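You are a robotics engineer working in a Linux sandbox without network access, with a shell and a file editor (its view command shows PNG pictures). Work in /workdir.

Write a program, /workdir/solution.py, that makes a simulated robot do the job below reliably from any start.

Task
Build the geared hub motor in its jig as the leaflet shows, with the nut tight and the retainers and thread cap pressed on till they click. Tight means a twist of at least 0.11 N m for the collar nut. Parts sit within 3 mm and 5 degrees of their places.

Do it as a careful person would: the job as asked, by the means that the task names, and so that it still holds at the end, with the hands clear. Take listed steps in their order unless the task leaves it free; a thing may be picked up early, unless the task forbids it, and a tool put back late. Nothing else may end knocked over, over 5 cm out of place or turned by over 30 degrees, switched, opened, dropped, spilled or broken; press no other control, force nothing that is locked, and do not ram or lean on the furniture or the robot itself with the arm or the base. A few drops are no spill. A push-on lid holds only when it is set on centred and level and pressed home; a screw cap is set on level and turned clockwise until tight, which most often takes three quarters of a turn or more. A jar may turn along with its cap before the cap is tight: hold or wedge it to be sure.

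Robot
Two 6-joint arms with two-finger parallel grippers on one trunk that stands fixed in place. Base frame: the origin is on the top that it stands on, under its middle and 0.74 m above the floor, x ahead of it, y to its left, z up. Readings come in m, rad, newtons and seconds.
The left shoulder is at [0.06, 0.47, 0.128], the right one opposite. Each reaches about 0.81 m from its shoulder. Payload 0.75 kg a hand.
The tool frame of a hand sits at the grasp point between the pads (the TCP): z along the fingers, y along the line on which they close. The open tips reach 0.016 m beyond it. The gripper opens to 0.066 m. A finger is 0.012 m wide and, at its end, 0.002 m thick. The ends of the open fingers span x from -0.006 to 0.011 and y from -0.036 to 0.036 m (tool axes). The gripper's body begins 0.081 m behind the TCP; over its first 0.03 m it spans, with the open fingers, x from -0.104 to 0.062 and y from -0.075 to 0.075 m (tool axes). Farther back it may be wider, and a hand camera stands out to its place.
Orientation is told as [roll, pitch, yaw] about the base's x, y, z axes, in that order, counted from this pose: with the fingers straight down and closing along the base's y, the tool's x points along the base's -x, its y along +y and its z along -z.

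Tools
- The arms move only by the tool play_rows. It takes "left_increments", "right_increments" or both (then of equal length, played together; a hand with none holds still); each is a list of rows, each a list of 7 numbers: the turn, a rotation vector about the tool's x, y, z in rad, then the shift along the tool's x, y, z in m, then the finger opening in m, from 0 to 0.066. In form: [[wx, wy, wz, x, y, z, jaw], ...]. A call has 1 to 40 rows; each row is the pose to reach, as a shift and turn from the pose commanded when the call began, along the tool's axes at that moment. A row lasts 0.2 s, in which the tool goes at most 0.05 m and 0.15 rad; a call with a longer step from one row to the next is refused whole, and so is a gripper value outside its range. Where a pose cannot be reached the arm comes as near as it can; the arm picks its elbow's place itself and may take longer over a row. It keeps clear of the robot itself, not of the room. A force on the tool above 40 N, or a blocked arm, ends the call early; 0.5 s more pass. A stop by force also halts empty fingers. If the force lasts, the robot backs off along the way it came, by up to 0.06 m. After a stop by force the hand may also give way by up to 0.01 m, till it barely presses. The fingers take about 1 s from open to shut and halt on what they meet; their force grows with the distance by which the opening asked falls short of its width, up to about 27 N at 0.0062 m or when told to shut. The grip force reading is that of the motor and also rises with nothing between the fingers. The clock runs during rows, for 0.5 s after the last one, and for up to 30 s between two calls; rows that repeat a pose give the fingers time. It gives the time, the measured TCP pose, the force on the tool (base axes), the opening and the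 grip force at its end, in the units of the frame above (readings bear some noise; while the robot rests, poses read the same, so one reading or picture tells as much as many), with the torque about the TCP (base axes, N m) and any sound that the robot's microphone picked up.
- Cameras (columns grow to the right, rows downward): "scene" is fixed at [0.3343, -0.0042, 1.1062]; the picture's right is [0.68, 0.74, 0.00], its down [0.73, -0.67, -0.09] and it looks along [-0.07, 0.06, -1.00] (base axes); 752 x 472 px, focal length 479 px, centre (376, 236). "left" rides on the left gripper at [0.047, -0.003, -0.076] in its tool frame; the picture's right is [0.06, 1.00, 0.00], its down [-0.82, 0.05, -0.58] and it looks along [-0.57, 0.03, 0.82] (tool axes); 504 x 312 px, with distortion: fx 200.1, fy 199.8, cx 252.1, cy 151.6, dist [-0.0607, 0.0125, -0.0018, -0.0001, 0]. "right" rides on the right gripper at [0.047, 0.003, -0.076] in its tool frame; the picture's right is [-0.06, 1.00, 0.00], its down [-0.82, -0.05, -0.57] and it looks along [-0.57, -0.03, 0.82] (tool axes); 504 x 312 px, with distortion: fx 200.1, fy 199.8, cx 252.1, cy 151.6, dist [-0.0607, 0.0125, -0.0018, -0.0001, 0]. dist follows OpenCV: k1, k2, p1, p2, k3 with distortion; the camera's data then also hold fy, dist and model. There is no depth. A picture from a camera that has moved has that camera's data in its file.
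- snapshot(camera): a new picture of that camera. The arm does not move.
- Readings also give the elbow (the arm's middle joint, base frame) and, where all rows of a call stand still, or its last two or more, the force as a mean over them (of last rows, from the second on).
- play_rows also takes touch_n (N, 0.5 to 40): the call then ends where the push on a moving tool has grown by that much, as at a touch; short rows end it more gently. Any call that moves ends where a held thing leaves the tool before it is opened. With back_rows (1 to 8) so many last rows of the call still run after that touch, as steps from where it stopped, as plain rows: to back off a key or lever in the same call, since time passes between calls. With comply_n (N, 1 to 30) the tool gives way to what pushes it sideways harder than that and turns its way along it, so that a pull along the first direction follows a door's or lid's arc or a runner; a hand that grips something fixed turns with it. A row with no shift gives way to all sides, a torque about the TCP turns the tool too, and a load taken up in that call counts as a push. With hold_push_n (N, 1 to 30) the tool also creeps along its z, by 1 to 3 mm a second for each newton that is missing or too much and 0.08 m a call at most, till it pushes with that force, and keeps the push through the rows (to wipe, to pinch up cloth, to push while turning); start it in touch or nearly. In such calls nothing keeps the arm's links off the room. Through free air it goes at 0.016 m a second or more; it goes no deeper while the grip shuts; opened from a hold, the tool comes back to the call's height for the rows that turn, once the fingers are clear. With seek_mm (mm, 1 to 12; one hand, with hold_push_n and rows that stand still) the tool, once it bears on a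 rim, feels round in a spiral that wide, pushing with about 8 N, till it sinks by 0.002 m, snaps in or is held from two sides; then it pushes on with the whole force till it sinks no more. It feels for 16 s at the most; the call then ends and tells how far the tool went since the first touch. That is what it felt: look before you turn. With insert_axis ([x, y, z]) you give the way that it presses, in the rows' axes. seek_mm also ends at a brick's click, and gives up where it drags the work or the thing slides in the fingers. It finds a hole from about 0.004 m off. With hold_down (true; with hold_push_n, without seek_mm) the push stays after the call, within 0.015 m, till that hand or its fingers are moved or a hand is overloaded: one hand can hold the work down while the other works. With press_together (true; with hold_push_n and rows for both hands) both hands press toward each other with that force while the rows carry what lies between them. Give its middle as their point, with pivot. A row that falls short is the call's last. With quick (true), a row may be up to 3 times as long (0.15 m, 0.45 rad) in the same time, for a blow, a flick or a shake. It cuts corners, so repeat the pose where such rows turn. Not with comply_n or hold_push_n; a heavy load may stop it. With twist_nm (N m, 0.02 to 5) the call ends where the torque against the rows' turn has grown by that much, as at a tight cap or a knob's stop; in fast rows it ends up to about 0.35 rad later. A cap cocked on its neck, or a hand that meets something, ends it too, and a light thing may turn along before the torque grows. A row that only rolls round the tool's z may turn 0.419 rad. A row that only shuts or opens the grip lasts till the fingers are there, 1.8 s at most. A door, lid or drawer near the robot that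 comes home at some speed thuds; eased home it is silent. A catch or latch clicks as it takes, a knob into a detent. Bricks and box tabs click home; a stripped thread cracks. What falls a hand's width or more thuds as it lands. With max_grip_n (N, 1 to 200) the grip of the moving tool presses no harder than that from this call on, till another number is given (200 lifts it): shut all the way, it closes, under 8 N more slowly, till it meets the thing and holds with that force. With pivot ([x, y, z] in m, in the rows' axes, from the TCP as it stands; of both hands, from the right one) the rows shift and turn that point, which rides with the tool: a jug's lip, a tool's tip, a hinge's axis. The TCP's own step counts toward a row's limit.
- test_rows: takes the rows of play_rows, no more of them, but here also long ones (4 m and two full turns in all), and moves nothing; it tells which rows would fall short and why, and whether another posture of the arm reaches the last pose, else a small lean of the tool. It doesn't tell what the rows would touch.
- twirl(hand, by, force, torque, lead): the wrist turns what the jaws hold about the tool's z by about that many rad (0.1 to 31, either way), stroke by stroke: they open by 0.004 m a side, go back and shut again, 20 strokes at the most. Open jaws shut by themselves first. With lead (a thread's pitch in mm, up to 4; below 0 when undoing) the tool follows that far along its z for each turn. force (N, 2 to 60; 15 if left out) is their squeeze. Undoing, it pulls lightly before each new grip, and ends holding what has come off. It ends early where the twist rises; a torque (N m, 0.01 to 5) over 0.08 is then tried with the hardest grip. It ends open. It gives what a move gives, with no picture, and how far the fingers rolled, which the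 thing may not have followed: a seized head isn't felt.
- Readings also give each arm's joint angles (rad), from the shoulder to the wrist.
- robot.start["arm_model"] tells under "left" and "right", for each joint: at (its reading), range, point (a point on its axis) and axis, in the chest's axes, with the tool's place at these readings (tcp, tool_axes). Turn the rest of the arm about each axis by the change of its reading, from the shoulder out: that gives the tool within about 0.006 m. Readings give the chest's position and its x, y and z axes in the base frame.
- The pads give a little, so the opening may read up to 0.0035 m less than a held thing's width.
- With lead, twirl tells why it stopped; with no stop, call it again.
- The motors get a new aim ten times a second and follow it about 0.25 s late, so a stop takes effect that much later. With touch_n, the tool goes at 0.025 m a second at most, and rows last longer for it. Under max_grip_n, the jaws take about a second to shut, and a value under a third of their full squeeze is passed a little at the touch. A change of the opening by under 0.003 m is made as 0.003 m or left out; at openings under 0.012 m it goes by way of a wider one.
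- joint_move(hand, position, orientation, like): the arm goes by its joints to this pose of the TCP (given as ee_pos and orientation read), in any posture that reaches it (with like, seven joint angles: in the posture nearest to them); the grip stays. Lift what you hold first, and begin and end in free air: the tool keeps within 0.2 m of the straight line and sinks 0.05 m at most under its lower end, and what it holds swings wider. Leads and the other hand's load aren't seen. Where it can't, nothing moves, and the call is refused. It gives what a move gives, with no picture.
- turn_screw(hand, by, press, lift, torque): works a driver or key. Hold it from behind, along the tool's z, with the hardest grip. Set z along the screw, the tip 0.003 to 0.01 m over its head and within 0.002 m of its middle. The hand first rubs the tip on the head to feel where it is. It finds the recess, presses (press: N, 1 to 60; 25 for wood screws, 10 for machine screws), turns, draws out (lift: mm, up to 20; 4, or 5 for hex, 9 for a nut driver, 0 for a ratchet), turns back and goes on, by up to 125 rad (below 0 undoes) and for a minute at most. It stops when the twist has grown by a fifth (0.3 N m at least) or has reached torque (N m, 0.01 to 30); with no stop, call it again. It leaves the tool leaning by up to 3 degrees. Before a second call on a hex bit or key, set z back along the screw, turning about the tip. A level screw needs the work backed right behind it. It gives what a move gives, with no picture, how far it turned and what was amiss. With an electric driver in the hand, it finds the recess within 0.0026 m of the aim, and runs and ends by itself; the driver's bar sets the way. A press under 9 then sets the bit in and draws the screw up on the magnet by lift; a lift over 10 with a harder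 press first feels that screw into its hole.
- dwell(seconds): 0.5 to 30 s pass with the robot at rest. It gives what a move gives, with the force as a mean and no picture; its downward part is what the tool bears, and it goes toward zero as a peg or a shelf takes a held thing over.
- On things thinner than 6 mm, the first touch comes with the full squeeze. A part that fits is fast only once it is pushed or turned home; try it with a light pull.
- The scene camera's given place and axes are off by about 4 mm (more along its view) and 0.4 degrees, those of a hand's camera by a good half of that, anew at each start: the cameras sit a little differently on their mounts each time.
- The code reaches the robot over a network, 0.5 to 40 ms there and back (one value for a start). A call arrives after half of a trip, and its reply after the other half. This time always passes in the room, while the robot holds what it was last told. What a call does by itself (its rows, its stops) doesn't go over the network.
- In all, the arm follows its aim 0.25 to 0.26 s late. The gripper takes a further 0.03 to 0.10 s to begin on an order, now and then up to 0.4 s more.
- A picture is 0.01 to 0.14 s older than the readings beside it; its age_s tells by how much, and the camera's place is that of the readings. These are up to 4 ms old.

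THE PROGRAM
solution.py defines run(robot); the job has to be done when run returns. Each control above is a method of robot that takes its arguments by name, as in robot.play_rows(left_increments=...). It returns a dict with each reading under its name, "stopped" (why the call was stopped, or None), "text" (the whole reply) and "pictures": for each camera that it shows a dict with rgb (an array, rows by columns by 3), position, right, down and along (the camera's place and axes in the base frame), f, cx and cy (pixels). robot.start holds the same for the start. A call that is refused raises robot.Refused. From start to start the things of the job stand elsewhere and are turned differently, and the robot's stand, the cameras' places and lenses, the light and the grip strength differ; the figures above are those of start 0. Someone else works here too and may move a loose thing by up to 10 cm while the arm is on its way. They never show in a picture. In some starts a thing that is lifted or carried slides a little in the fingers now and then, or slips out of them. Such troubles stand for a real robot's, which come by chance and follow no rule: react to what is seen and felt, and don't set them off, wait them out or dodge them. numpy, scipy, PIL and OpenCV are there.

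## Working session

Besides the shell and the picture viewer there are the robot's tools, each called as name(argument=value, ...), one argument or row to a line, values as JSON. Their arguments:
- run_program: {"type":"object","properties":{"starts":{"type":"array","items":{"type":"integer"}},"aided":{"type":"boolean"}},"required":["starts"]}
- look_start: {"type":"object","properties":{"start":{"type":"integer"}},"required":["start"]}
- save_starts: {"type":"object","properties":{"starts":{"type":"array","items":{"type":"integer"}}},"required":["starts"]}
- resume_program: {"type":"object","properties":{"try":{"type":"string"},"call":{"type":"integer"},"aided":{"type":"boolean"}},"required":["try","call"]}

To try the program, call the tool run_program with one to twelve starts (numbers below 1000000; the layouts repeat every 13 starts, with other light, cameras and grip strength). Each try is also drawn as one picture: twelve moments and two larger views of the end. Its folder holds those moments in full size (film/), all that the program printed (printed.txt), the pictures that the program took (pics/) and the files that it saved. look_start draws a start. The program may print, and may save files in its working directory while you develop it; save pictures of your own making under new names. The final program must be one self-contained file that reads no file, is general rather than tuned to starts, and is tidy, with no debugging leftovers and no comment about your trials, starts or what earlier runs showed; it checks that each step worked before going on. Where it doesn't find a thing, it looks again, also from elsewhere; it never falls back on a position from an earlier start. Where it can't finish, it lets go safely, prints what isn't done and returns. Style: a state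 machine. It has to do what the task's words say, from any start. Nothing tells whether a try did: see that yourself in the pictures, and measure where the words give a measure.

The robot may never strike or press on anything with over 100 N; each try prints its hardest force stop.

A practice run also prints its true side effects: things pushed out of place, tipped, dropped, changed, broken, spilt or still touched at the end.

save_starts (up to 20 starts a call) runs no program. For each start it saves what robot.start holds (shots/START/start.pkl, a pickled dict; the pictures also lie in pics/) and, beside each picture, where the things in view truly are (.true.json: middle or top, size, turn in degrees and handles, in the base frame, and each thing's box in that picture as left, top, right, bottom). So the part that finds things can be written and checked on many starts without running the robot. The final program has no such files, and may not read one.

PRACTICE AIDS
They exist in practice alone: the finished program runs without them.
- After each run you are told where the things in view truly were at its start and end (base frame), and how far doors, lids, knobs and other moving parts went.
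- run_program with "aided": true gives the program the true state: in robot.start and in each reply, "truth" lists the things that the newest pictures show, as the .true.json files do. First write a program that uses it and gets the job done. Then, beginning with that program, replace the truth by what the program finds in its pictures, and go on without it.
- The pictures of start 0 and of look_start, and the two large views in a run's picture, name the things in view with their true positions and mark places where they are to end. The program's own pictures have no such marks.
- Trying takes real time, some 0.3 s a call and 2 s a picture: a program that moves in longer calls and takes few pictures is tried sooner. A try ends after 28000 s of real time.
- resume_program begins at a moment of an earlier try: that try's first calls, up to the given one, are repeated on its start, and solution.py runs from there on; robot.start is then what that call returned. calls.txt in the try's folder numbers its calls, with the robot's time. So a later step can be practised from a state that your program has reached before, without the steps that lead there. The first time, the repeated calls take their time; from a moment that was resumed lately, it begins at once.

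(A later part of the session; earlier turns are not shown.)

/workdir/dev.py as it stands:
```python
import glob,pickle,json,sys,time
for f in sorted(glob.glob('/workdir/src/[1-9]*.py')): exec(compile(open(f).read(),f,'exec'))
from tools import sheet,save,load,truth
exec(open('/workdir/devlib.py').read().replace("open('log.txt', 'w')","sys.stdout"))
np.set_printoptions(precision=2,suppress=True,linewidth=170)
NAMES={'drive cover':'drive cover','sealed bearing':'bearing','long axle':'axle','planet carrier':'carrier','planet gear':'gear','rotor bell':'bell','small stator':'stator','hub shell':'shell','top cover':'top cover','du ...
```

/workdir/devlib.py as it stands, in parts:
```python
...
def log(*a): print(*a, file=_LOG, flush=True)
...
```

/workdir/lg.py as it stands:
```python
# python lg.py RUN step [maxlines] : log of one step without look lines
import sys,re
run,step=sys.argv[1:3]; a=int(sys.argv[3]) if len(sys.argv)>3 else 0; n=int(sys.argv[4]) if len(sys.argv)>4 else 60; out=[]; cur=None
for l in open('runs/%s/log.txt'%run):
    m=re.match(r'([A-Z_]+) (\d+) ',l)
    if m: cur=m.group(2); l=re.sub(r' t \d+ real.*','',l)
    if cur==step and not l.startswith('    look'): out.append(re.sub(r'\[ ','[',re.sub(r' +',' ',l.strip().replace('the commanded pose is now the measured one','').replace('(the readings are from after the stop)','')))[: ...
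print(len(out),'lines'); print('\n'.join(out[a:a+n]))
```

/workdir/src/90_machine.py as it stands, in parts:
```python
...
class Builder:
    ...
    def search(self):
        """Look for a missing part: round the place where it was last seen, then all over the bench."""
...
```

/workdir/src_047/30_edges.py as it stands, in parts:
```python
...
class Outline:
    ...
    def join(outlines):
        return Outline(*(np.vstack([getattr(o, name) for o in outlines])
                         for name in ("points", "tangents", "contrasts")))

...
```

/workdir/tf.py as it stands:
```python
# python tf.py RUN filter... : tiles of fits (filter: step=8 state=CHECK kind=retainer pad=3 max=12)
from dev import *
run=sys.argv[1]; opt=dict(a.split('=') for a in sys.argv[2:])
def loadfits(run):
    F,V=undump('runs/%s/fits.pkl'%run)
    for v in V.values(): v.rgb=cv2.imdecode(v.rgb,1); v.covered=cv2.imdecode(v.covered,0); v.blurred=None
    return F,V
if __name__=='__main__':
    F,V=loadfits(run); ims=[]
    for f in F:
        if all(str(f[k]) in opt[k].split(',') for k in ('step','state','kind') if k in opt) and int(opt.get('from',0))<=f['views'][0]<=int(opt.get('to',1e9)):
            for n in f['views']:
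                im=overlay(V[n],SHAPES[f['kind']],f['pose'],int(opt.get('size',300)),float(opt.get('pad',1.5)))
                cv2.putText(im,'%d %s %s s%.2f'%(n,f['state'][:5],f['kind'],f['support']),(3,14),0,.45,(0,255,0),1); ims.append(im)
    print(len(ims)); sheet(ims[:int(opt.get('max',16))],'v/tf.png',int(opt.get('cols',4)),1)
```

```bash
cd /workdir && python t41.py 048 15; python t41.py 048 14;  for s in 23 24 25 26 27 28 29 30 31 32; do tail -n 2 runs/048_start$s/printed.txt | cut -c1-420; done
```

```text
23 <l -20 tw93> 
  held s0.82 z213.9 t3/None ins (2.6,-0.6,195.5 F6) -> s0.67 z193. t34/None <l -0 tw3> 
  held s0.94 z212.4 t3/None ins (1.4,0.8,192.7 F2) -> s0.43 z192.5 t41/None P(-1.4,2.5,205.6 F27) -> s0.46 z192.4 t38/None P(-1.3,1.4,203.8 F33) -> s0.97 z193.7 t13/None 
  held s0.87 z20.2 t2/None ins (-0.4,1.6,7.4 F1) <l -0 tw3> 
  held s0.92 z212. t5/None ins (0.8,-0.3,191.7 F11) -> s0.96 z194.5 t1/None P(0.1,0.9,158. F14) -> s0.96 z148.5 t0/None
24 <l -20 tw93> 
  held s0.91 z214.3 t0/None ins (3.1,0.4,196.1 F7) -> s0.97 z194.2 t13/None 
  held s0.99 z16.7 t1/None ins (-0.7,1.7,8. F2) <l -20 tw-102> 
  held s0.83 z214.2 t0/None ins (1.4,1.1,195.6 F6) -> s0.89 z195.7 t1/None P(-0.5,1.1,158.3 F34) -> s0.99 z148.6 t0/None
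25 <l -30 tw76> 
  held s0.86 z211.4 t3/None ins (1.4,0.5,194.6 F5) -> s0.98 z195.7 t1/None P(0.,0.3,158.1 F32) -> s0.98 z148.7 t0/None
26 <l -0 tw1> 
  held s1.00 z215.9 t4/None ins (1.6,-0.1,194.9 F5) -> s0.95 z195.4 t7/None 
  held s0.93 z11.4 t0/None ins (-3.2,3.4,-0.4 F2) <l -0 tw1> 
  held s0.96 z214.1 t3/None ins (1.8,1.,195.1 F3) -> s0.98 z194.9 t11/None 
  held s0.98 z14.1 t1/None ins (-2.9,2.1,2.1 F2) <l -0 tw1> 
  held s0.94 z215. t4/None ins (2.6,0.1,194.9 F2) -> s0.81 z194.8 t19/None 
  held s0.94 z18.5 t1/None ins (-0.6,0.3,8.5 F1) <l -10 tw1> 
  held s0.94 z213.3 t1/None ins (1.6,-0.2,195.8 F5) -> s0.95 z194.2 t17/None 
  held s1.00 z14.4 t3/None ins (-1.5,1.,3. F2) <l -10 tw1> 
  held s0.68 z214.7 t1/None ins (1.8,-0.,193.6 F4) -> s0.96 z195.2 t12/None 
  held s0.94 z14.1 t3/None ins (-1.6,1.3,2.9 F1) <l -10 tw1> 
  held s0.95 z14.3 t2/None ins (-2.,1.4,2.9 F2)
27 
28 <l -0 tw2> 
  held s0.94 z209.4 t4/None ins (0.3,-1.,193.6 F5) -> s0.98 z195.4 t4/None P(-1.3,0.7,158.4 F35) -> s0.94 z148.5 t0/None
29 <l -0 tw-0> 
  held s0.99 z215.7 t4/None ins (1.3,0.9,207.7 F-3) 
  held s0.96 z207.4 t5/None ins (0.6,0.3,193.6 F8) -> s0.98 z195.4 t4/None P(0.3,-0.6,158.1 F14) -> s0.98 z148.4 t0/None
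30 <l -10 tw117> 
  held s0.88 z212.3 t2/None ins (2.3,0.6,193.9 F6) -> s0.99 z195. t1/None P(0.4,-1.9,199.3 F28) -> s0.99 z189.8 t7/None P(-0.4,2.1,157.7 F17) -> s0.97 z148.5 t0/None
31 <l -30 tw75> 
  held s0.84 z211.9 t1/None ins (0.2,-0.7,207.5 F-1) 
  held s0.82 z207.4 t1/None ins (1.8,0.1,194.7 F5) -> s1.00 z195.1 t1/None P(0.,0.1,157.9 F21) -> s0.95 z148.6 t1/None
32 <l -0 tw2> 
  held s0.96 z211.4 t5/None ins (2.3,1.4,194.8 F3) -> s0.95 z194.6 t15/None 
  held s0.84 z12.2 t6/None ins (-0.2,0.6,-0.6 F2) <l -0 tw2> 
  held s0.96 z212.3 t4/None ins (-0.,0.1,191.5 F4) -> s0.99 z193.5 t5/None 
  held s1.00 z12.8 t0/None ins (-1.5,2.2,0.2 F0) <l -0 tw2> 
  held s0.96 z208.8 t4/None ins (2.2,-0.2,193.6 F1) -> s0.97 z195.1 t5/None 
  held s1.00 z13.4 t0/None ins (-1.7,2.6,-1.1 F4) <l -0 tw2> 
  held s0.96 z211.8 t4/None ins (1.5,-1.,193.9 F5) -> s0.88 z195.6 t7/None P(-0.6,1.6,202.8 F31) -> s0.88 z193. t20/None 
  held s0.81 z14.2 t2/None ins (-0.7,0.8,3.3 F1) <l -0 tw2> 
  held s0.94 z211.3 t4/None ins (-0.8,-0.6,192.5 F5) -> s0.95 z194.4 t3/None P(0.1,1.5,157.9 F34) -> s0.99 z148.6 t0/None
23 <l -0 tw3> 
  held s0.79 z211.4 t0/None ins (2.1,0.3,191. F11) -> s0.93 z191.4 t1/None P(-0.4,1.1,149. F19) -> s0.97 z139. t0/None
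24 <r -0 tw-1> 
  held s0.88 z208.8 t1/None ins (-2.4,0.5,191.2 F16) -> s0.93 z191.5 t2/None P(-1.,-1.3,149.7 F21) -> s0.96 z140.1 t0/None
25 <r -20 tw-124> 
  held s0.87 z211.5 t0/None ins (-3.7,0.2,191.3 F10) -> s0.92 z191.5 t1/None P(0.8,1.9,199.8 F32) -> s0.92 z189.4 t5/None P(-1.,0.6,156.1 F22) -> s0.96 z139. t0/None
26 <l 10 tw1> 
  held s0.93 z208.7 t1/None ins (1.,0.5,191. F12) -> s0.93 z191. t0/None P(0.1,-0.2,149. F20) -> s0.96 z139.3 t0/None
27 
28 <l 10 tw2> 
  held s0.87 z208.8 t1/None ins (3.7,0.3,191.1 F13) -> s0.91 z191.9 t10/None 
  held s0.89 z12.2 t1/None ins (-0.5,1.6,0.1 F6) <l 10 tw2> 
  held s0.93 z209.6 t0/None ins (1.7,0.3,190.6 F11) -> s0.90 z190.8 t1/None P(-1.4,2.9,149.7 F18) -> s0.99 z139.5 t0/None
29 <r -20 tw118> <r -20 tw118> 
  held s0.92 z208.1 t1/None ins (-2.4,0.9,192.5 F14) -> s0.94 z192.5 t2/None P(-0.2,0.3,149.1 F23) -> s0.99 z139. t0/None
30 <l -10 tw-123> <l -10 tw-123> 
  held s0.84 z209.3 t1/None ins (1.9,0.8,191.6 F14) -> s0.95 z191.6 t2/None P(0.4,-1.5,200.4 F27) -> s0.95 z190.4 t8/None P(-0.6,1.9,148.9 F19) -> s0.94 z139.2 t0/None
31 <r -20 tw-123> 
  held s0.88 z210.5 t0/None ins (-2.6,-0.3,191.5 F15) -> s0.94 z191.6 t1/None P(-0.2,0.4,148.8 F21) -> s0.96 z138.9 t0/None
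32 <l -0 tw2> 
  held s0.89 z211.8 t1/None ins (2.,0.3,190.6 F10) -> s0.97 z190.8 t2/None P(-0.9,2.1,149.1 F14) -> s0.96 z139.5 t0/None
Stopped: no arm can take the washer to its seat. Not fitted: washer, nut, cap.
calls 1474 real 4424 cpu 441 mem 427 4carr:NOWAY 4ASTRAY 4detour 9pres:SLIPx3 9pres 10insex6 10set_ 10insex4 15ASTRAY 15detour 15gras:s_did_not_get_the_seal 15detour 15reac 15searx2 15pres 15ASTRAY 15detour 15set_ 15pres 16ASTRAY 16detour 17ASTRAY 17detour 17ASTRAY 17detour 17checx2 17searx2 17choo:the_washer_to_its_seatx8
The hub motor is built.
calls 1343 real 4652 cpu 223 mem 407 6insex5 8pres:SLIPx2 8pres 9inse 9pres:SLIP 9pres 10insex5 15ASTRAY 15detour 15set_ 16ASTRAY 16detour 16set_ 16inse 17inse
The hub motor is built.
calls 1122 real 4045 cpu 192 mem 385 5insex3 9inse 13inse 14pres:FORCE 18reac
Stopped: the seal cannot be fitted as it is held. Not fitted: seal, spacer, washer, nut, cap.
calls 946 real 2581 cpu 200 mem 386 15ASTRAY 15detour 15ASTRAY 15detour 15set_ 15ASTRAY 15detour 15set_ 15ASTRAY 15detour 15set_ 15ASTRAY 15detour 15set_x2
Stopped: the fingers did not get the bearing. Not fitted: bearing, axle, carrier, gear, gear, gear, retainer, retainer, retainer, bell, stator, shell, top cover, bearing, seal, spacer, washer, nut, cap.
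calls 228 real 677 cpu 110 mem 329 ring 1detour 1gras:id_not_get_the_bearing 1detour 1gras:id_not_get_the_bearing 1detour 1gras:id_not_get_the_bearing 1detour 1gras:id_not_get_the_bearing 1detour 1gras:id_not_get_the_bearing 1detour 1gras:id_not_get_the_bearing 1detour 1gras:id_not_get_the_bearing 1detour 1gras:id_not_get_the_bearing
The hub motor is built.
calls 1223 real 4049 cpu 211 mem 392 5inse 6reac 6sear 7pres:SLIPx2 7pres 8pres:SLIP 8pres 11ASTRAY 11detour 14ASTRAY 14detour 18reac 19gras:SHORTx2 19reac
Stopped: the nut was not where it should be. Not fitted: nut, cap.
calls 1111 real 2912 cpu 230 mem 400 8pres:SLIPx4 8pres 9pres:SLIPx4 9pres 13inse 14gras:SLIP 15inse 18carr:SLIP 18reco 18searx6
The hub motor is built.
calls 1138 real 4010 cpu 191 mem 392 0reac 0sear 8inse 13gras:SLIP 14carr:g_has_left_the_fingers 14reco 14sear 14pres 15pres 18reac
Stopped: the left arm fell short. Not fitted: nut, cap.
calls 903 real 2545 cpu 183 mem 380 9inse 15inse 18gras:SHORT 18reac 18gras:SHORTx9 18reacx2 18gras:SHORT
The hub motor is built.
calls 1342 real 4552 cpu 221 mem 407 7pres:SLIP 7presx2 15ASTRAY 15detour 15ASTRAY 15detour 15ASTRAY 15detour 15ASTRAY 15detour 15set_ 15pres
```

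```bash
cd /workdir && export OMP_NUM_THREADS=1 && python rf.py seal '048_*' show=REACH,HELD,CHECK n=4 size=380 pad=1.5
```

```text
seal 67 groups; held tilts true/adj [(0, 0), (0, 0), (3, 0), (0, 0), (0, 0), (0, 0), (0, 0), (0, 0), (3, 1), (0, 0), (0, 0), (4, 1), (0, 0), (0, 0)]
   [6.  1.5] -> [6.1 1. ]  | far n1144 in 0.53/0.78/0.34 inward [18 24 21] | near n73 in 0.23/0.73/- inward [18 25 20]
   [17.9  0.9] -> [17.9  0.5]  | far n124 in 0.94/0.71/0.90 inward [-29 -51 -79] | near n1369 in 0.97/0.85/0.92 inward [-35 -47 -57]
   [17.9  8.5] -> [17.9  7.8]  | far n2594 in 0.96/0.90/0.81 inward [-29 -52 -52]
```

View /workdir/v/tf.png

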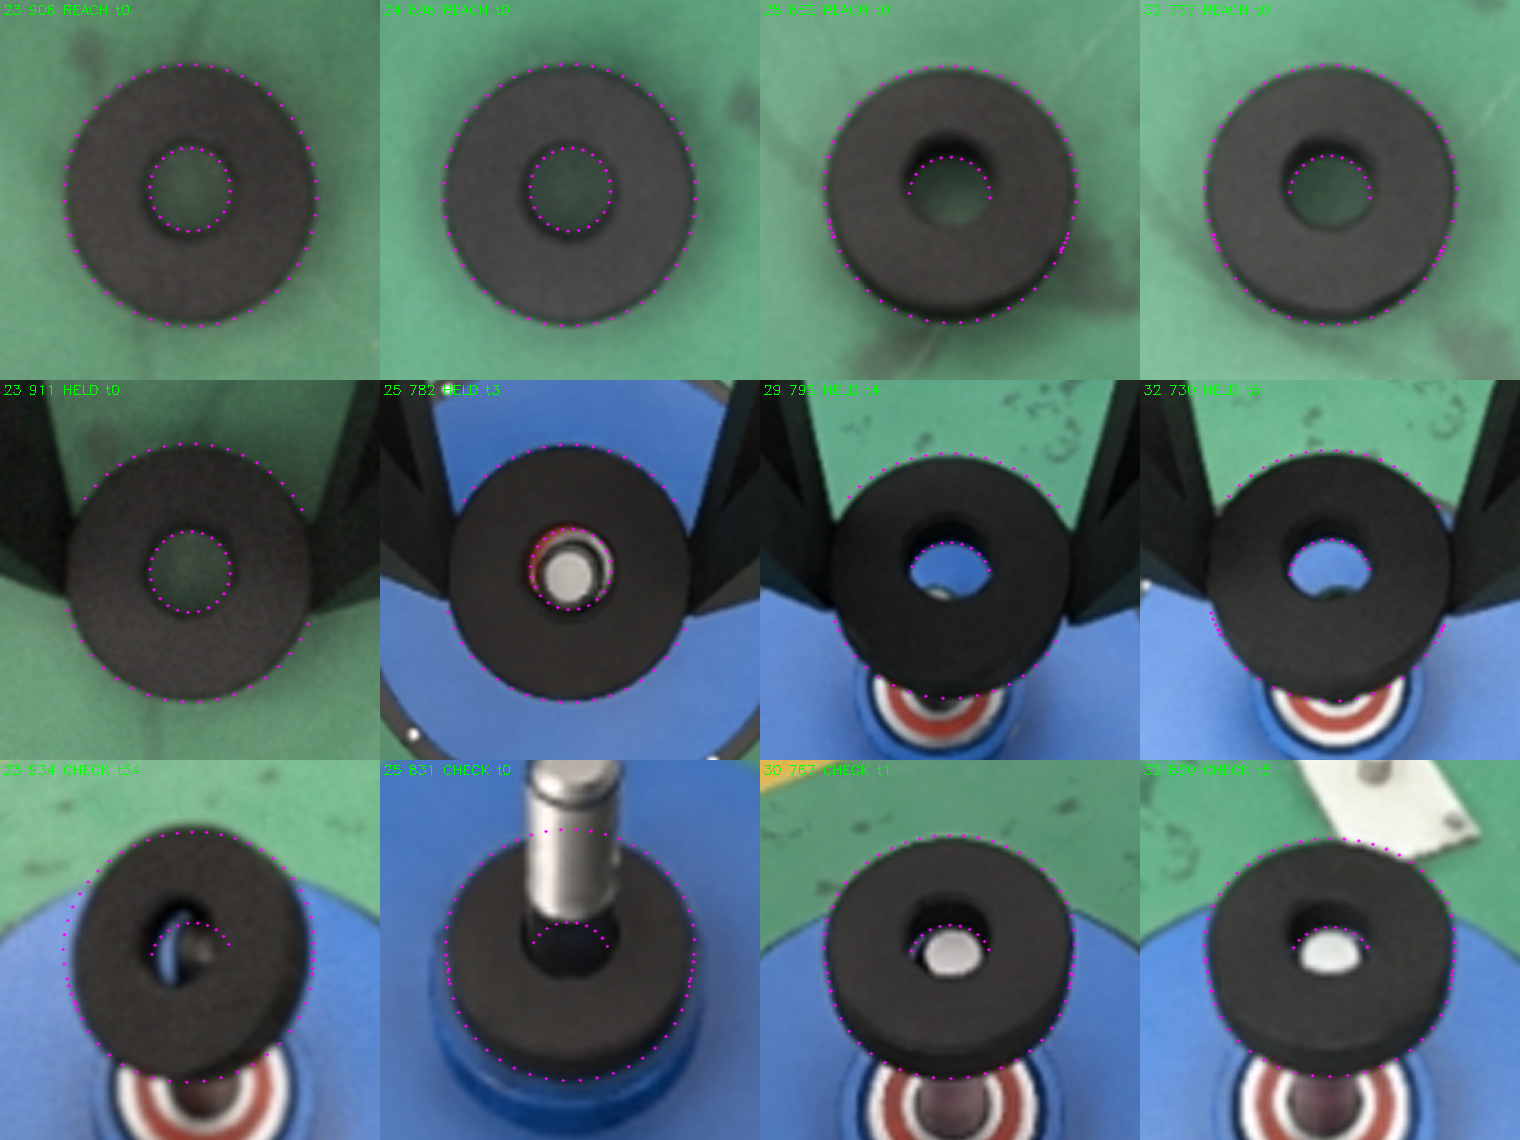

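```bash
cd /workdir && python lg.py 048_start30 15 12 75 | cut -c1-130; python lg.py 048_start24 15 9 28 | cut -c1-130
```

```text
107 lines
fit seal s0.82 n50 at [96.4 300.4 38.2] d [0. -0.1 -0.5] [0.7 0.1 -0. ] tilt 0.8 ERR [0.4 0.4 -0.8] tilt 0
fit seal s0.98 n50 at [96.5 300.1 37.4] d [0.2 -0.4 -1.3] [-1.8 -0.7 -0. ] tilt 1.8 ERR [0.5 0.3 -1.6] tilt 0
ALIGN 15 seal call 749
fit seal s0.88 n50 at [208.4 -11. 212.3] d [0.1 0. -0.1] [-0.5 0.5 -0. ] tilt 1.0 ERR [-0.2 0.3 -1.7] tilt 2
fit seal s0.90 n50 at [208.4 -11. 212.2] d [0.1 0. -0.2] [-0.9 0.9 -0. ] tilt 1.6 ERR [-0.2 0.4 -1.8] tilt 2
751 part [-0.4 0.3 201.8] tilt 0.3 F [3.3 -6.8 1.4] T -0.06 w 34.1
INSERT 15 seal call 751
752 part [0.1 -0.6 200.5] tilt 0.3 F [1.8 -4.2 0.9] T -0.03 w 34.1
753 part [0.2 -0.2 198.9] tilt 0.2 F [2.6 -6.6 1.1] T -0.01 w 34.1
754 part [-0.1 -0.4 198.1] tilt 0.2 F [0.5 -1.5 -0.7] T 0.00 w 34.1
755 part [-0.1 -0.4 198.1] tilt 0.2 F [0.6 -2.4 0.7] T 0.00 w 34.1
756 part [-0.1 -0.4 198.1] tilt 0.2 F [1.3 -2.1 0.3] T 0.02 w 34.1
757 part [0.5 0.2 194.5] tilt 0.2 F [2.6 -6. 3. ] T 0.00 w 34.1
758 part [0.3 0.2 194.5] tilt 0.4 F [2.9 -4.6 4.2] T -0.02 w 33.9
759 part [0.7 0.3 194.4] tilt 0.4 F [1.1 -2.9 1.3] T 0.00 w 33.9
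760 part [1.3 0.4 194.2] tilt 0.3 F [1.8 -2.8 3.1] T 0.02 w 33.9
761 part [1.7 0.4 194. ] tilt 0.3 F [1. -1.2 2.9] T 0.04 w 34.8
762 part [2.3 0.6 193.9] tilt 0.1 F [-0.6 -0.3 6.2] T 0.05 w 35.0
RELEASE 15 seal call 762
763 tip [-0.3 -0.5 196.1] F [2.6 -6.8 1. ] T 0.01 w 35.0
764 tip [-0.6 0.1 197. ] F [2.5 -5.8 1.9] T -0.02 w 49.9
765 tip [0.9 -2.3 211.7] F [-2.7 5.7 -2.9] T 0.02 w 49.9
CHECK 15 seal call 765
fit axle s0.53 n61 at [211.2 -10.5 12. ] d [-0. -0. 0.] [0.2 0. 0. ] tilt 0.0 ERR [0.5 -0.2 -0. ] tilt 0
fit seal s0.99 n119 at [210.9 -9.4 195. ] d [-0.3 1.2 1.1] [-0.2 0.3 -0. ] tilt 0.4 ERR [0.2 -0. -1. ] tilt 1
fit seal s0.99 n117 at [210.8 -9.4 195. ] d [-0.1 0. 0. ] [-0. 0.7 -0. ] tilt 1.0 ERR [0.2 -0. -1. ] tilt 1
PRESS 15 seal call 769
770 tip [2.5 7.1 238.3] F [-1.5 3.6 -1.4] T -0.01 w 19.4
771 tip [1.7 -4. 217.9] F [-0.1 2.6 -1. ] T 0.00 w 19.4
773 tip [1.2 -3.4 208.8] F [2.9 -6.9 1.6] T -0.01 w 19.4
774 tip [1.2 -4. 208.6] F [2.1 -3.7 0.9] T -0.02 w 19.4
775 tip [0.8 -3.8 205.2] F [2.1 -7.3 2.4] T 0.01 w 19.4
776 tip [0.8 -3.4 205. ] F [1.6 -6.1 3.2] T -0.01 w 19.4
777 tip [0.8 -3.4 205. ] F [1. -2.2 0. ] T 0.00 w 19.4
778 tip [0.7 -2.8 204.7] F [1.3 -1. 0. ] T 0.01 w 19.4
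779 tip [0.7 -1.8 203.9] F [0. -2.1 4. ] T 0.01 w 19.4
780 tip [0.8 -2.4 203.6] F [0.2 -1.8 9.9] T -0.02 w 19.4
781 tip [0.9 -2.4 203.4] F [-0.3 2. 3.5] T -0.01 w 19.4
782 tip [0.4 -1.9 203.2] F [-0.6 2.7 7. ] T 0.03 w 19.4
783 tip [0.8 -2.5 200.8] F [0.1 -0.7 9.7] T 0.01 w 19.4
784 tip [0.9 -2.9 200.6] F [1.3 -2.4 16.6] T -0.03 w 19.4
785 tip [0.9 -2.8 200.5] F [0.4 -1.8 16.8] T -0.02 w 19.4
786 tip [0.6 -2. 200.2] F [-0.8 0.6 16.8] T 0.01 w 19.4
787 tip [0.5 -1.7 200. ] F [-1.1 -1. 18.4] T 0.00 w 19.4
788 tip [0.5 -2.7 199.9] F [0.1 -2.3 24.4] T 0.01 w 19.4
789 tip [0.5 -2.5 199.6] F [-0.7 -1. 26.2] T -0.01 w 19.4
790 tip [0.4 -1.9 199.3] F [0.2 -1.6 27.9] T -0.02 w 19.4
791 tip [-0.1 -0.2 199.4] F [-0.3 0.1 -1.4] T 0.03 w 19.4
792 tip [1.4 -4. 218.1] F [-1.9 5.5 -1.8] T 0.02 w 19.4
CHECK 15 seal call 792
fit axle s0.48 n77 at [211.2 -10.5 12. ] d [0. -0. 0.] [-0.1 -0. 0. ] tilt 0.1 ERR [0.4 0. -0. ] tilt 0
fit seal s0.86 n116 at [211.1 -9.8 190. ] d [0.1 0.3 -0.5] [-1.1 -0.2 0. ] tilt 1.2 ERR [0.4 -0.4 0. ] tilt 7
fit seal s0.99 n115 at [211.1 -10.1 189.8] d [-0. -0.4 -0.2] [-4.4 -0.2 0. ] tilt 5.6 ERR [0.3 -0.4 -0.2] tilt 7
PRESS 15 seal call 796
797 tip [-7.8 5. 231.7] F [-1.4 2.1 -0.3] T -0.03 w 18.7
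798 tip [-0.8 1. 212.8] F [-2.2 6.8 -3.4] T 0.00 w 18.7
800 tip [1.7 0.1 201.7] F [2.7 -8.4 3. ] T 0.01 w 18.7
801 tip [-0.2 2.9 202.4] F [-0.8 2.2 -2.5] T -0.02 w 18.7
802 tip [0.1 -0.1 200.8] F [2.1 -6.7 2.4] T -0.02 w 18.7
803 tip [-0.8 1.8 202.3] F [0. 2. -2.4] T 0.04 w 18.7
804 tip [-0.2 0.8 201.7] F [1.6 -3.8 1.3] T -0.01 w 18.7
805 tip [-0.3 1.3 201.7] F [-0.3 0.8 -1.7] T 0.03 w 18.7
806 tip [-0.7 2.7 201.3] F [-0.8 4. -1.6] T -0.03 w 18.7
807 tip [-0.2 1.5 199.2] F [-0.2 0.5 1.2] T 0.00 w 18.7
808 tip [-0.3 0.9 196.5] F [2.1 -5.8 9.1] T 0.03 w 18.9
809 tip [-0.2 1. 193.7] F [1.2 -5.5 9.2] T -0.05 w 18.9
810 tip [-0.2 1.5 191. ] F [2.6 -7. 8.3] T -0.04 w 18.7
811 tip [-0.3 1.3 189.4] F [0.4 -3.4 6.5] T 0.01 w 18.7
812 tip [-0.4 1.1 187.2] F [2.3 -5.8 8.6] T 0.00 w 18.7
813 tip [-0.3 1.3 184.2] F [2.2 -6.5 9.1] T 0.02 w 18.7
814 tip [-0.3 1.2 182.5] F [1.2 -5.1 8.6] T 0.02 w 18.7
815 tip [-0.2 1.3 180. ] F [2.8 -5.7 7.1] T 0.03 w 18.7
816 tip [-0.3 1.1 177.3] F [1.9 -5.7 8.9] T 0.02 w 18.7
817 tip [-0.2 1. 175.3] F [1.2 -5.6 8.5] T -0.02 w 18.7
818 tip [-0. 0.9 174.2] F [1.3 -5.1 8.4] T 0.05 w 18.7
153 lines
849 tip [-0.9 1. 40.3] F [0.7 0.5 -2.4] T -0.04 w 34.7
CARRY 15 seal call 849
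fit seal s0.98 n56 at [138.9 327.8 37.9] d [0. 0. -0.4] [0.2 0. -0. ] tilt 0.5 ERR [-0.2 -0.1 -1.1] tilt 0
fit seal s0.95 n59 at [138.9 327.6 37.3] d [0.1 -0.2 -1. ] [-1.8 -0.5 0. ] tilt 1.8 ERR [-0.1 -0.1 -1.7] tilt 0
ALIGN 15 seal call 852
fit seal s0.91 n56 at [167.9 -7.1 214.3] d [0. 0.1 -0.3] [0.1 0.1 -0. ] tilt 0.0 ERR [-0.4 -0. -0.7] tilt 0
fit seal s0.91 n59 at [168. -7. 214.] d [0.1 0.2 -0.7] [0.5 -1. -0. ] tilt 1.2 ERR [-0.3 -0. -1. ] tilt 0
854 part [0.6 0.7 204.9] tilt 0.5 F [1.8 -7. 1.8] T -0.04 w 34.7
855 part [0.9 -0.1 199.9] tilt 0.5 F [-1.9 3.7 -2.5] T 0.01 w 34.7
856 part [0.7 -0. 200.3] tilt 0.6 F [-0.9 2.7 -0.4] T -0.01 w 34.7
857 part [-0.8 0.1 200.8] tilt 1.1 F [1.4 -1.5 1.1] T -0.01 w 34.7
INSERT 15 seal call 857
858 part [1.9 -1.3 199.4] tilt 0.3 F [3.3 -7.3 2.5] T -0.07 w 34.7
859 part [2.1 -0.4 199.2] tilt 0.2 F [-1.1 1.3 -1.2] T 0.05 w 34.7
860 part [2.1 -0.4 199.2] tilt 0.2 F [-0.6 1.2 -1.5] T 0.05 w 34.7
861 part [1.9 -0.4 199.2] tilt 0.2 F [0.8 -0.5 -0.2] T -0.02 w 34.7
862 part [2. -0.7 198.8] tilt 0.3 F [0.2 -0.1 1.8] T -0.02 w 34.7
863 part [2.1 -0.5 195.9] tilt 0.4 F [0.4 -0.9 4.3] T -0.02 w 34.7
864 part [2.4 -0.1 195.8] tilt 0.4 F [3. -7.1 3.2] T 0.05 w 35.0
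865 part [2.5 0.1 196. ] tilt 0.3 F [1.4 -5.7 1. ] T 0.06 w 35.3
866 part [2.9 0.2 196.2] tilt 0.3 F [1.3 -6.6 3.3] T 0.00 w 35.3
867 part [3.1 0.4 196.1] tilt 0.1 F [2. -7.5 7.4] T -0.03 w 35.3
RELEASE 15 seal call 867
868 tip [-1.3 -0.4 199.6] F [2.4 -6. 1. ] T 0.03 w 35.3
869 tip [-1.3 -0.2 200.2] F [3.1 -6.7 1.7] T 0.06 w 50.2
870 tip [-1.5 -1.6 213.3] F [-3.2 6.1 -2.4] T 0.06 w 50.2
CHECK 15 seal call 870
fit axle s0.61 n57 at [171.7 -7.5 12. ] d [0. -0. 0.] [-0. 0.1 0. ] tilt 0.1 ERR [0.3 -0.4 -0. ] tilt 0
```

```bash
cd /workdir && cat > t42.py <<'E'
# lateral error along INSERT/PRESS feeds, radial/tangential to the arm
import sys,re,glob,numpy as np
ENTRY=[44,58,60,198,92,92,92,92,92,92]+[198]*10
rows={}
for run in sorted(glob.glob('runs/%s*/log.txt'%sys.argv[1])):
    st=None; seq=[]; bench=False; last=None
    for l in open(run).read().splitlines()+['END 99 x']:
        m=re.match(r'([A-Z_]+) (\d+) ',l)
        if m:
            if st=='INSERT' and seq and not bench and first: rows.setdefault(step,[]).append(np.array([last]+seq)); first=False
            if m.group(1)=='SET_ASIDE': bench=True
            st,step=m.group(1),int(m.group(2)); seq=[]; continue
        m=re.search(r'plan (\w)\w+ to (\w+)',l)
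        if m: bench=m.group(2)=='bench'; arm=m.group(1); first=True
        m=re.search(r'\d+ part \[(.*?)\].* F \[(.*?)\]',l)
        if m:
            p=[float(x) for x in m.group(1).split()]+[float(m.group(2).split()[2]),1 if arm=='l' else -1]
            if st=='ALIGN': last=p
            if st=='INSERT': seq.append(p)
for step,R in sorted(rows.items()):
    e=ENTRY[step]; out=[]
    for s in R:
        above=s[s[:,2]>e+.3]; k=len(above)
        out.append('%.1f>%.1f/%d>%.1f'%(np.hypot(*s[0,:2]),np.hypot(*above[-1,:2]) if k else -1,k-1,np.hypot(*s[min(k,len(s)-1),:2])))
    print(step,' '.join(out[:12]))
E
python t42.py 048
```

```text
0 1.0>0.4/1>0.8 0.5>0.5/0>0.9 0.3>0.3/0>1.5 0.3>0.1/1>0.6 0.5>0.5/0>1.1 0.2>0.2/0>0.8 0.3>0.3/0>1.5 0.2>0.2/0>1.1 0.5>0.5/0>0.9 0.5>1.4/2>0.7
1 0.4>0.4/0>1.1 0.5>0.5/0>1.2 0.4>0.2/1>0.4 0.3>0.3/0>0.4 0.4>0.4/0>2.1 0.1>0.5/1>0.1 0.2>0.4/1>0.4 0.4>0.4/0>1.3 0.6>1.1/1>0.6 0.3>1.7/1>0.9
2 0.4>0.8/1>0.9 3.2>2.2/7>0.8 0.2>1.6/1>1.4 0.4>0.6/4>1.6 0.5>0.7/3>1.1 0.1>0.2/1>0.4 3.8>3.2/3>2.4 3.2>2.4/1>2.6 2.3>1.8/1>2.2
3 0.5>0.5/0>1.7 0.4>0.6/1>0.6 0.6>0.4/1>0.6 0.4>1.0/1>0.6 0.5>0.5/0>0.7 0.0>0.0/0>2.0 0.3>0.3/0>0.8 0.8>0.8/0>0.6 0.9>2.0/1>0.1
4 3.4>3.4/0>3.0 1.3>1.3/0>1.6 0.5>0.5/0>1.1 2.2>2.9/1>1.4 0.4>0.4/0>0.6 0.3>0.3/0>1.5 0.5>0.5/0>1.2 0.4>0.4/0>0.6 0.6>1.4/1>1.4 0.9>1.3/1>1.3
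5 0.7>0.7/0>0.7 0.6>0.6/0>0.7 0.6>1.2/4>0.8 0.3>0.3/0>0.8 1.1>0.9/2>1.7 0.3>0.3/0>0.6 0.4>2.5/1>1.1 0.4>0.4/0>1.9 0.5>0.5/0>1.1
6 0.6>0.6/0>2.2 1.1>0.4/1>0.1 0.3>0.6/1>0.4 2.8>2.8/0>1.6 0.4>0.4/0>1.2 0.4>0.4/0>0.7 0.3>0.3/0>1.0 0.1>0.8/1>0.4 1.4>0.9/1>1.7
7 0.6>0.6/0>1.4 0.7>0.7/0>1.4 0.2>0.2/0>0.4 0.4>0.7/1>0.8 2.9>2.9/0>0.6 0.3>0.3/0>0.9 0.4>0.4/0>0.9 0.4>0.4/0>1.1 0.5>0.5/0>0.8
8 0.4>1.7/1>1.6 0.7>0.7/0>0.4 0.5>0.8/1>0.2 0.3>0.6/1>0.2 0.4>0.9/1>0.5 0.4>0.4/0>1.5 0.1>1.0/2>0.4 0.4>0.9/1>1.2 0.6>0.3/1>0.5
9 0.7>1.1/1>0.6 0.4>0.4/2>0.3 0.2>0.8/2>0.9 0.4>0.7/1>0.5 0.6>0.6/0>1.2 0.6>0.8/1>0.9 0.4>0.2/1>0.3 0.2>1.4/1>0.4 0.1>0.2/1>0.2
10 0.3>0.4/3>2.0 0.5>0.5/0>0.8 0.2>0.9/2>0.8 0.1>1.1/1>0.7 1.5>1.5/0>1.0 1.2>1.6/1>1.7 0.5>1.4/1>1.0 0.3>0.3/0>0.8 0.3>0.2/1>0.6 0.4>0.4/0>0.4
11 0.1>0.1/0>0.4 0.4>0.4/1>0.4 0.5>0.4/1>1.0 0.3>0.6/2>0.3 0.4>2.8/3>2.4 0.1>0.1/2>1.6 0.1>0.1/0>1.7 0.4>0.4/0>1.2 0.2>1.1/2>0.9 0.1>0.6/1>1.3
12 0.3>1.6/3>2.5 0.2>0.6/1>0.2 0.5>1.6/2>1.2 0.6>1.1/1>0.6 0.8>1.2/1>1.2 1.0>1.5/1>1.1 0.6>0.6/0>1.7 3.3>1.3/7>1.8 0.9>2.3/2>2.2
13 0.6>4.1/12>2.5 0.4>1.5/5>0.9 0.3>0.7/9>2.3 0.3>2.6/7>1.9 0.3>2.8/4>2.4 0.8>0.2/6>0.2 0.7>0.7/0>1.5 0.3>2.4/6>1.7 0.5>1.4/6>1.2
14 1.3>0.4/3>1.3 0.2>0.7/7>1.6 0.3>0.3/0>0.9 0.6>1.7/7>2.2 0.6>0.4/2>0.3 0.3>2.7/5>0.3 0.3>0.6/2>0.7 0.4>0.6/1>0.8 0.4>0.1/2>2.0 0.3>1.0/2>0.1
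15 0.1>1.6/3>2.3 0.5>2.9/5>0.5 0.4>0.9/5>0.5 0.8>2.1/5>2.2 0.1>1.9/8>1.9 0.1>1.1/3>1.0 0.5>1.2/3>1.1 0.5>0.4/4>0.9 0.4>1.4/4>1.7 0.4>0.6/2>1.1 0.4>-1.0/-1>0.4 1.8>0.4/6>1.4
16 0.2>1.9/2>1.4 0.3>0.7/1>0.9 0.4>1.3/1>1.1 0.5>0.6/2>0.6 0.4>0.7/3>1.3 0.6>0.6/8>1.1 0.7>0.8/7>0.9 0.4>2.1/6>2.3 0.1>0.4/1>0.4 0.5>1.0/2>0.7
17 0.1>2.5/4>2.0 0.4>0.4/1>1.0 0.5>0.5/0>1.4 0.4>0.5/2>0.6 0.4>1.0/3>1.1 0.3>0.4/2>0.7 0.5>0.9/4>1.7 0.5>1.5/5>1.3 1.3>2.0/6>1.9 0.3>1.5/6>1.3
18 0.3>0.4/6>0.6 0.2>0.2/0>1.7 0.6>0.6/0>1.3 1.4>1.2/3>3.0 0.6>0.6/4>0.6
19 0.1>0.9/1>0.9 0.7>1.0/6>0.8 0.1>0.4/1>0.2 0.6>0.4/2>0.9 1.0>1.7/5>0.4
```

```bash
cd /workdir && python lg.py 048_start24 10 8 62 | cut -c1-125
```

```text
126 lines
fit bell s0.55 n189 at [67.2 -196.9 8. ] d [-0.5 1.4 0. ] [0. 0. 0.] tilt 0.0 ERR [-1.8 1.2 -1. ] tilt 3
531 tip [25.7 -37.7 94. ] F [0.4 0.2 -7.5] T -0.04 w 7.9
CARRY 10 bell call 531
fit bell s0.59 n175 at [68. -202.4 53. ] d [0.3 -3.2 -2.8] [-2.5 -2.5 2.5] tilt 4.2 ERR [-2.2 0.1 -1.1] tilt 5
fit bell s0.61 n182 at [67. -201.9 52. ] d [-0.7 -2.7 -3.8] [-0.7 -1.7 0.9] tilt 2.4 ERR [-2.9 -0.2 -2. ] tilt 5
ALIGN 10 bell call 534
fit bell s0.64 n176 at [171.8 -6.5 208.8] d [-0.5 0. -0. ] [0.3 1.3 -0.5] tilt 1.0 ERR [-1. 1.6 -1.2] tilt 4
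fit bell s0.62 n177 at [171.8 -6.2 208.6] d [-0.5 0.3 -0.2] [0.6 1. -0.5] tilt 0.8 ERR [-1.2 1.7 -1.4] tilt 4
536 part [1. -0.2 201. ] tilt 0.0 F [4.2 6.5 -3.1] T 0.05 w 7.9
537 part [0.4 0.9 201.1] tilt 0.3 F [1.3 3.4 -3.6] T -0.07 w 7.9
538 part [0. 0.2 201.3] tilt 0.3 F [2.9 5.4 -2.5] T -0.04 w 7.9
INSERT 10 bell call 538
539 part [-0.8 -0.3 200.1] tilt 0.0 F [4.3 6.8 -2.8] T 0.05 w 7.9
540 part [-0.9 -0.2 199.1] tilt 0.1 F [5. 5.5 -2.6] T 0.04 w 7.9
541 part [-0.7 -0.3 197.6] tilt 0.1 F [4.3 6. -3. ] T 0.05 w 7.9
542 part [-1.2 0.2 196.7] tilt 0.2 F [2. 3.7 -2.4] T -0.01 w 7.9
543 part [-1.1 0.3 196.2] tilt 0.1 F [3.9 4.2 -1.9] T 0.04 w 7.9
544 part [-1.1 0.2 196.2] tilt 0.1 F [3. 4.7 -2.4] T 0.04 w 7.9
545 part [-1.9 -1. 193.1] tilt 0.5 F [2.5 4.7 -3.9] T 0.01 w 7.9
546 part [-1.2 -1.4 192.1] tilt 0.5 F [2.5 3.2 -2.3] T 0.06 w 7.9
547 part [-2.2 0. 183.6] tilt 0.3 F [3.5 6.6 -2.4] T 0.05 w 7.9
548 part [-1.7 -0.6 176.1] tilt 0.1 F [-0.1 0.5 -1.9] T 0.06 w 7.9
549 part [-1.1 -0.5 169.2] tilt 0.2 F [-0.5 1. -2.9] T 0.04 w 7.9
550 part [-1.5 -0.6 162.3] tilt 0.1 F [0.7 0.6 -2.3] T 0.08 w 7.9
551 part [-1.2 -0.6 155.4] tilt 0.1 F [0. 1. -1.5] T 0.06 w 7.9
552 part [-1.1 -0.5 149.1] tilt 0.2 F [0.4 0.3 -2.2] T 0.10 w 7.9
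553 part [-1.2 -0.2 142.6] tilt 0.1 F [-0.1 0.4 -2.9] T 0.09 w 7.9
554 part [-1.3 -0.6 135.6] tilt 0.3 F [-0.9 0.3 -2.1] T 0.06 w 7.9
555 part [-1.5 -0.3 129. ] tilt 0.2 F [0.5 0.7 -2.8] T 0.04 w 7.9
556 part [-1.8 -0.1 122.1] tilt 0.2 F [0.1 0.7 -3. ] T 0.05 w 7.9
557 part [-1.5 -0.6 114.8] tilt 0.2 F [0.6 1.4 -2.2] T 0.05 w 7.9
558 part [-1.5 -0.6 108. ] tilt 0.1 F [0.6 1.2 -2.5] T 0.06 w 7.9
559 part [-1.3 -0.4 100.9] tilt 0.0 F [-1. 0.8 -1.9] T 0.01 w 7.9
560 part [-0.8 -0.7 94.3] tilt 0.3 F [0.1 0.9 -2.3] T 0.02 w 7.6
561 part [-0.9 -0.6 87.5] tilt 0.2 F [0.2 1.7 -1.3] T 0.06 w 7.6
562 part [-0.5 -0.8 85.9] tilt 0.5 F [0.8 0.6 6.1] T 0.06 w 7.6
563 part [-0.5 -0.9 85.8] tilt 0.5 F [-0.2 0.4 -0.8] T -0.03 w 7.6
564 part [-0.6 -0.9 85.8] tilt 0.5 F [0.4 1.2 2.7] T -0.07 w 7.6
565 part [-1.6 -1. 85. ] tilt 0.3 F [-0.4 0.2 9.1] T -0.16 w 7.6
566 part [-1.6 -1.1 84.9] tilt 0.3 F [0.9 -0.8 15.9] T 0.03 w 7.6
567 part [-1.6 -1.1 84.9] tilt 0.3 F [-0.4 0.2 10.1] T -0.14 w 7.6
568 part [-1.6 -0.4 92.4] tilt 0.1 F [0.6 1.9 -7.3] T -0.08 w 7.6
ALIGN 10 bell call 568
fit bell s0.45 n181 at [171.2 -7.9 92.8] d [-0.7 0.5 0.5] [0.8 0.4 0.3] tilt 0.5 ERR [-0.9 1.8 -1.2] tilt 4
fit bell s0.46 n188 at [171. -6.8 92. ] d [-1. 1.7 -0.3] [2.4 -0.4 -1.4] tilt 2.2 ERR [-1.6 2.3 -2.1] tilt 4
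570 part [0.5 -0.2 90.6] tilt 0.6 F [-1. -2.4 -2.7] T 0.07 w 7.6
571 part [0.5 -0. 88.4] tilt 0.3 F [-0.4 -0.5 -2.8] T 0.02 w 7.6
INSERT 10 bell call 571
572 part [-0.5 0.1 87.2] tilt 0.1 F [1.8 0.9 -0.2] T 0.02 w 7.6
573 part [-0.7 0.1 87.1] tilt 0.3 F [0.5 1.6 1.5] T -0.01 w 7.6
574 part [-0.8 0.1 87. ] tilt 0.3 F [0. -0.9 1.3] T -0.05 w 7.6
575 part [-1.7 0.2 95.2] tilt 0.2 F [0. 0.8 -7.3] T -0.05 w 7.6
ALIGN 10 bell call 575
fit bell s0.47 n182 at [170.9 -8.4 94.9] d [-0.3 0.1 0.1] [0.2 0.2 0.1] tilt 0.2 ERR [-0.3 1.7 -1.1] tilt 4
fit bell s0.46 n189 at [170.6 -7.2 94.1] d [-0.6 1.3 -0.8] [1.8 -0.5 -1. ] tilt 1.5 ERR [-0.9 2.2 -1.9] tilt 4
577 part [-0.9 0.4 89.3] tilt 0.6 F [-2.7 -4.5 -4.8] T -0.08 w 7.6
578 part [0.6 0. 89.2] tilt 0.5 F [0.1 0.3 -2.9] T 0.11 w 7.6
579 part [0.8 -0.2 90.1] tilt 0.7 F [0. 0.3 -4.3] T 0.00 w 7.6
580 part [0.7 -0.2 90.1] tilt 0.7 F [-0.3 -0.3 -3.6] T -0.03 w 7.6
INSERT 10 bell call 580
581 part [-0.3 -0.6 86.3] tilt 0.5 F [1.4 3.4 -0.2] T 0.01 w 7.6
582 part [-0.4 -0.5 84.7] tilt 0.2 F [0.4 1.6 0.9] T 0.04 w 7.6
```

```bash
cd /workdir && python t41.py 048 10 | cut -c1-150 | head -50
```

```text
23 <r -40 tw-76> 
  held s0.52 z210. t4/None ins (-0.7,-1.1,93.7 F-8) 
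  held s0.45 z94.7 t4/None ins (0.1,-0.1,93.9 F-7) 
  held s0.46 z93.7 t3/None ins (-0.7,-0.6,90. F-7) 
  held s0.45 z89.7 t4/None ins (-1.6,1.1,91.7 F-7) 
  held s0.44 z91.8 t3/None ins (0.8,-0.3,95.6 F-7) 
  held s0.41 z95.3 t4/None ins (-2.5,0.7,91.2 F-7) 
  held s0.52 z46.9 t3/None ins (0.5,-0.1,8.6 F-1) <r -40 tw-76> 
  held s0.59 z209.6 t3/None ins (-1.7,-0.3,95.8 F-7) 
  held s0.39 z96.3 t4/None ins (-1.,-0.4,96.4 F-7) 
  held s0.43 z96.3 t3/None ins (2.4,-1.8,94.7 F-6) 
  held s0.44 z93.3 t4/None ins (-2.4,1.7,99.2 F-5) 
  held s0.47 z100.2 t4/None ins (-1.9,-0.3,73.6 F-2) -> s0.86 z73.2 t1/None
24 <r -40 tw-75> 
  held s0.64 z208.8 t4/None ins (-1.6,-0.4,92.4 F-7) 
  held s0.45 z92.8 t4/None ins (-1.7,0.2,95.2 F-7) 
  held s0.47 z94.9 t4/None ins (-1.2,-0.8,91.8 F-7) 
  held s0.42 z91.5 t4/None ins (-1.8,0.7,93.5 F-6) 
  held s0.43 z93.3 t4/None ins (0.8,0.2,94.5 F-6) 
  held s0.42 z94.1 t3/None ins (-2.,-0.2,73.9 F11) -> s0.89 z73.5 t0/None
25 <r -40 tw-95> 
  held s0.65 z209.9 t3/None ins (-1.4,-1.3,73.3 F1) -> s0.90 z73.3 t0/None
26 <r -40 tw-94> 
  held s0.60 z210. t3/None ins (-1.4,-0.8,72.6 F-2) -> s0.90 z73.4 t0/None
27 
28 <r -40 tw-76> 
  held s0.67 z208.8 t4/None ins (-0.6,-1.1,72.7 F1) -> s0.90 z73.3 t0/None
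29 <r -40 tw-93> 
  held s0.63 z208. t3/None ins (-1.2,0.4,72.5 F6) -> s0.89 z73.4 t1/None
30 <r -40 tw-88> 
  held s0.57 z208. t4/None ins (-0.3,1.1,73.6 F14) -> s0.93 z73.4 t0/None
31 <r -40 tw-110> 
  held s0.65 z206.8 t3/None ins (-0.3,-0.6,73.5 F-1) -> s0.92 z72.9 t0/None
32 <r -40 tw-76> 
  held s0.49 z208.9 t3/None ins (-1.2,-0.2,72.2 F0) -> s0.61 z73.4 t0/None
```

```bash
cd /workdir && export OMP_NUM_THREADS=1 && python tf.py 048_start24 step=10 state=GRASP,CARRY,ALIGN kind=bell size=500 pad=1.25 max=6 cols=3
```

```text
15
```

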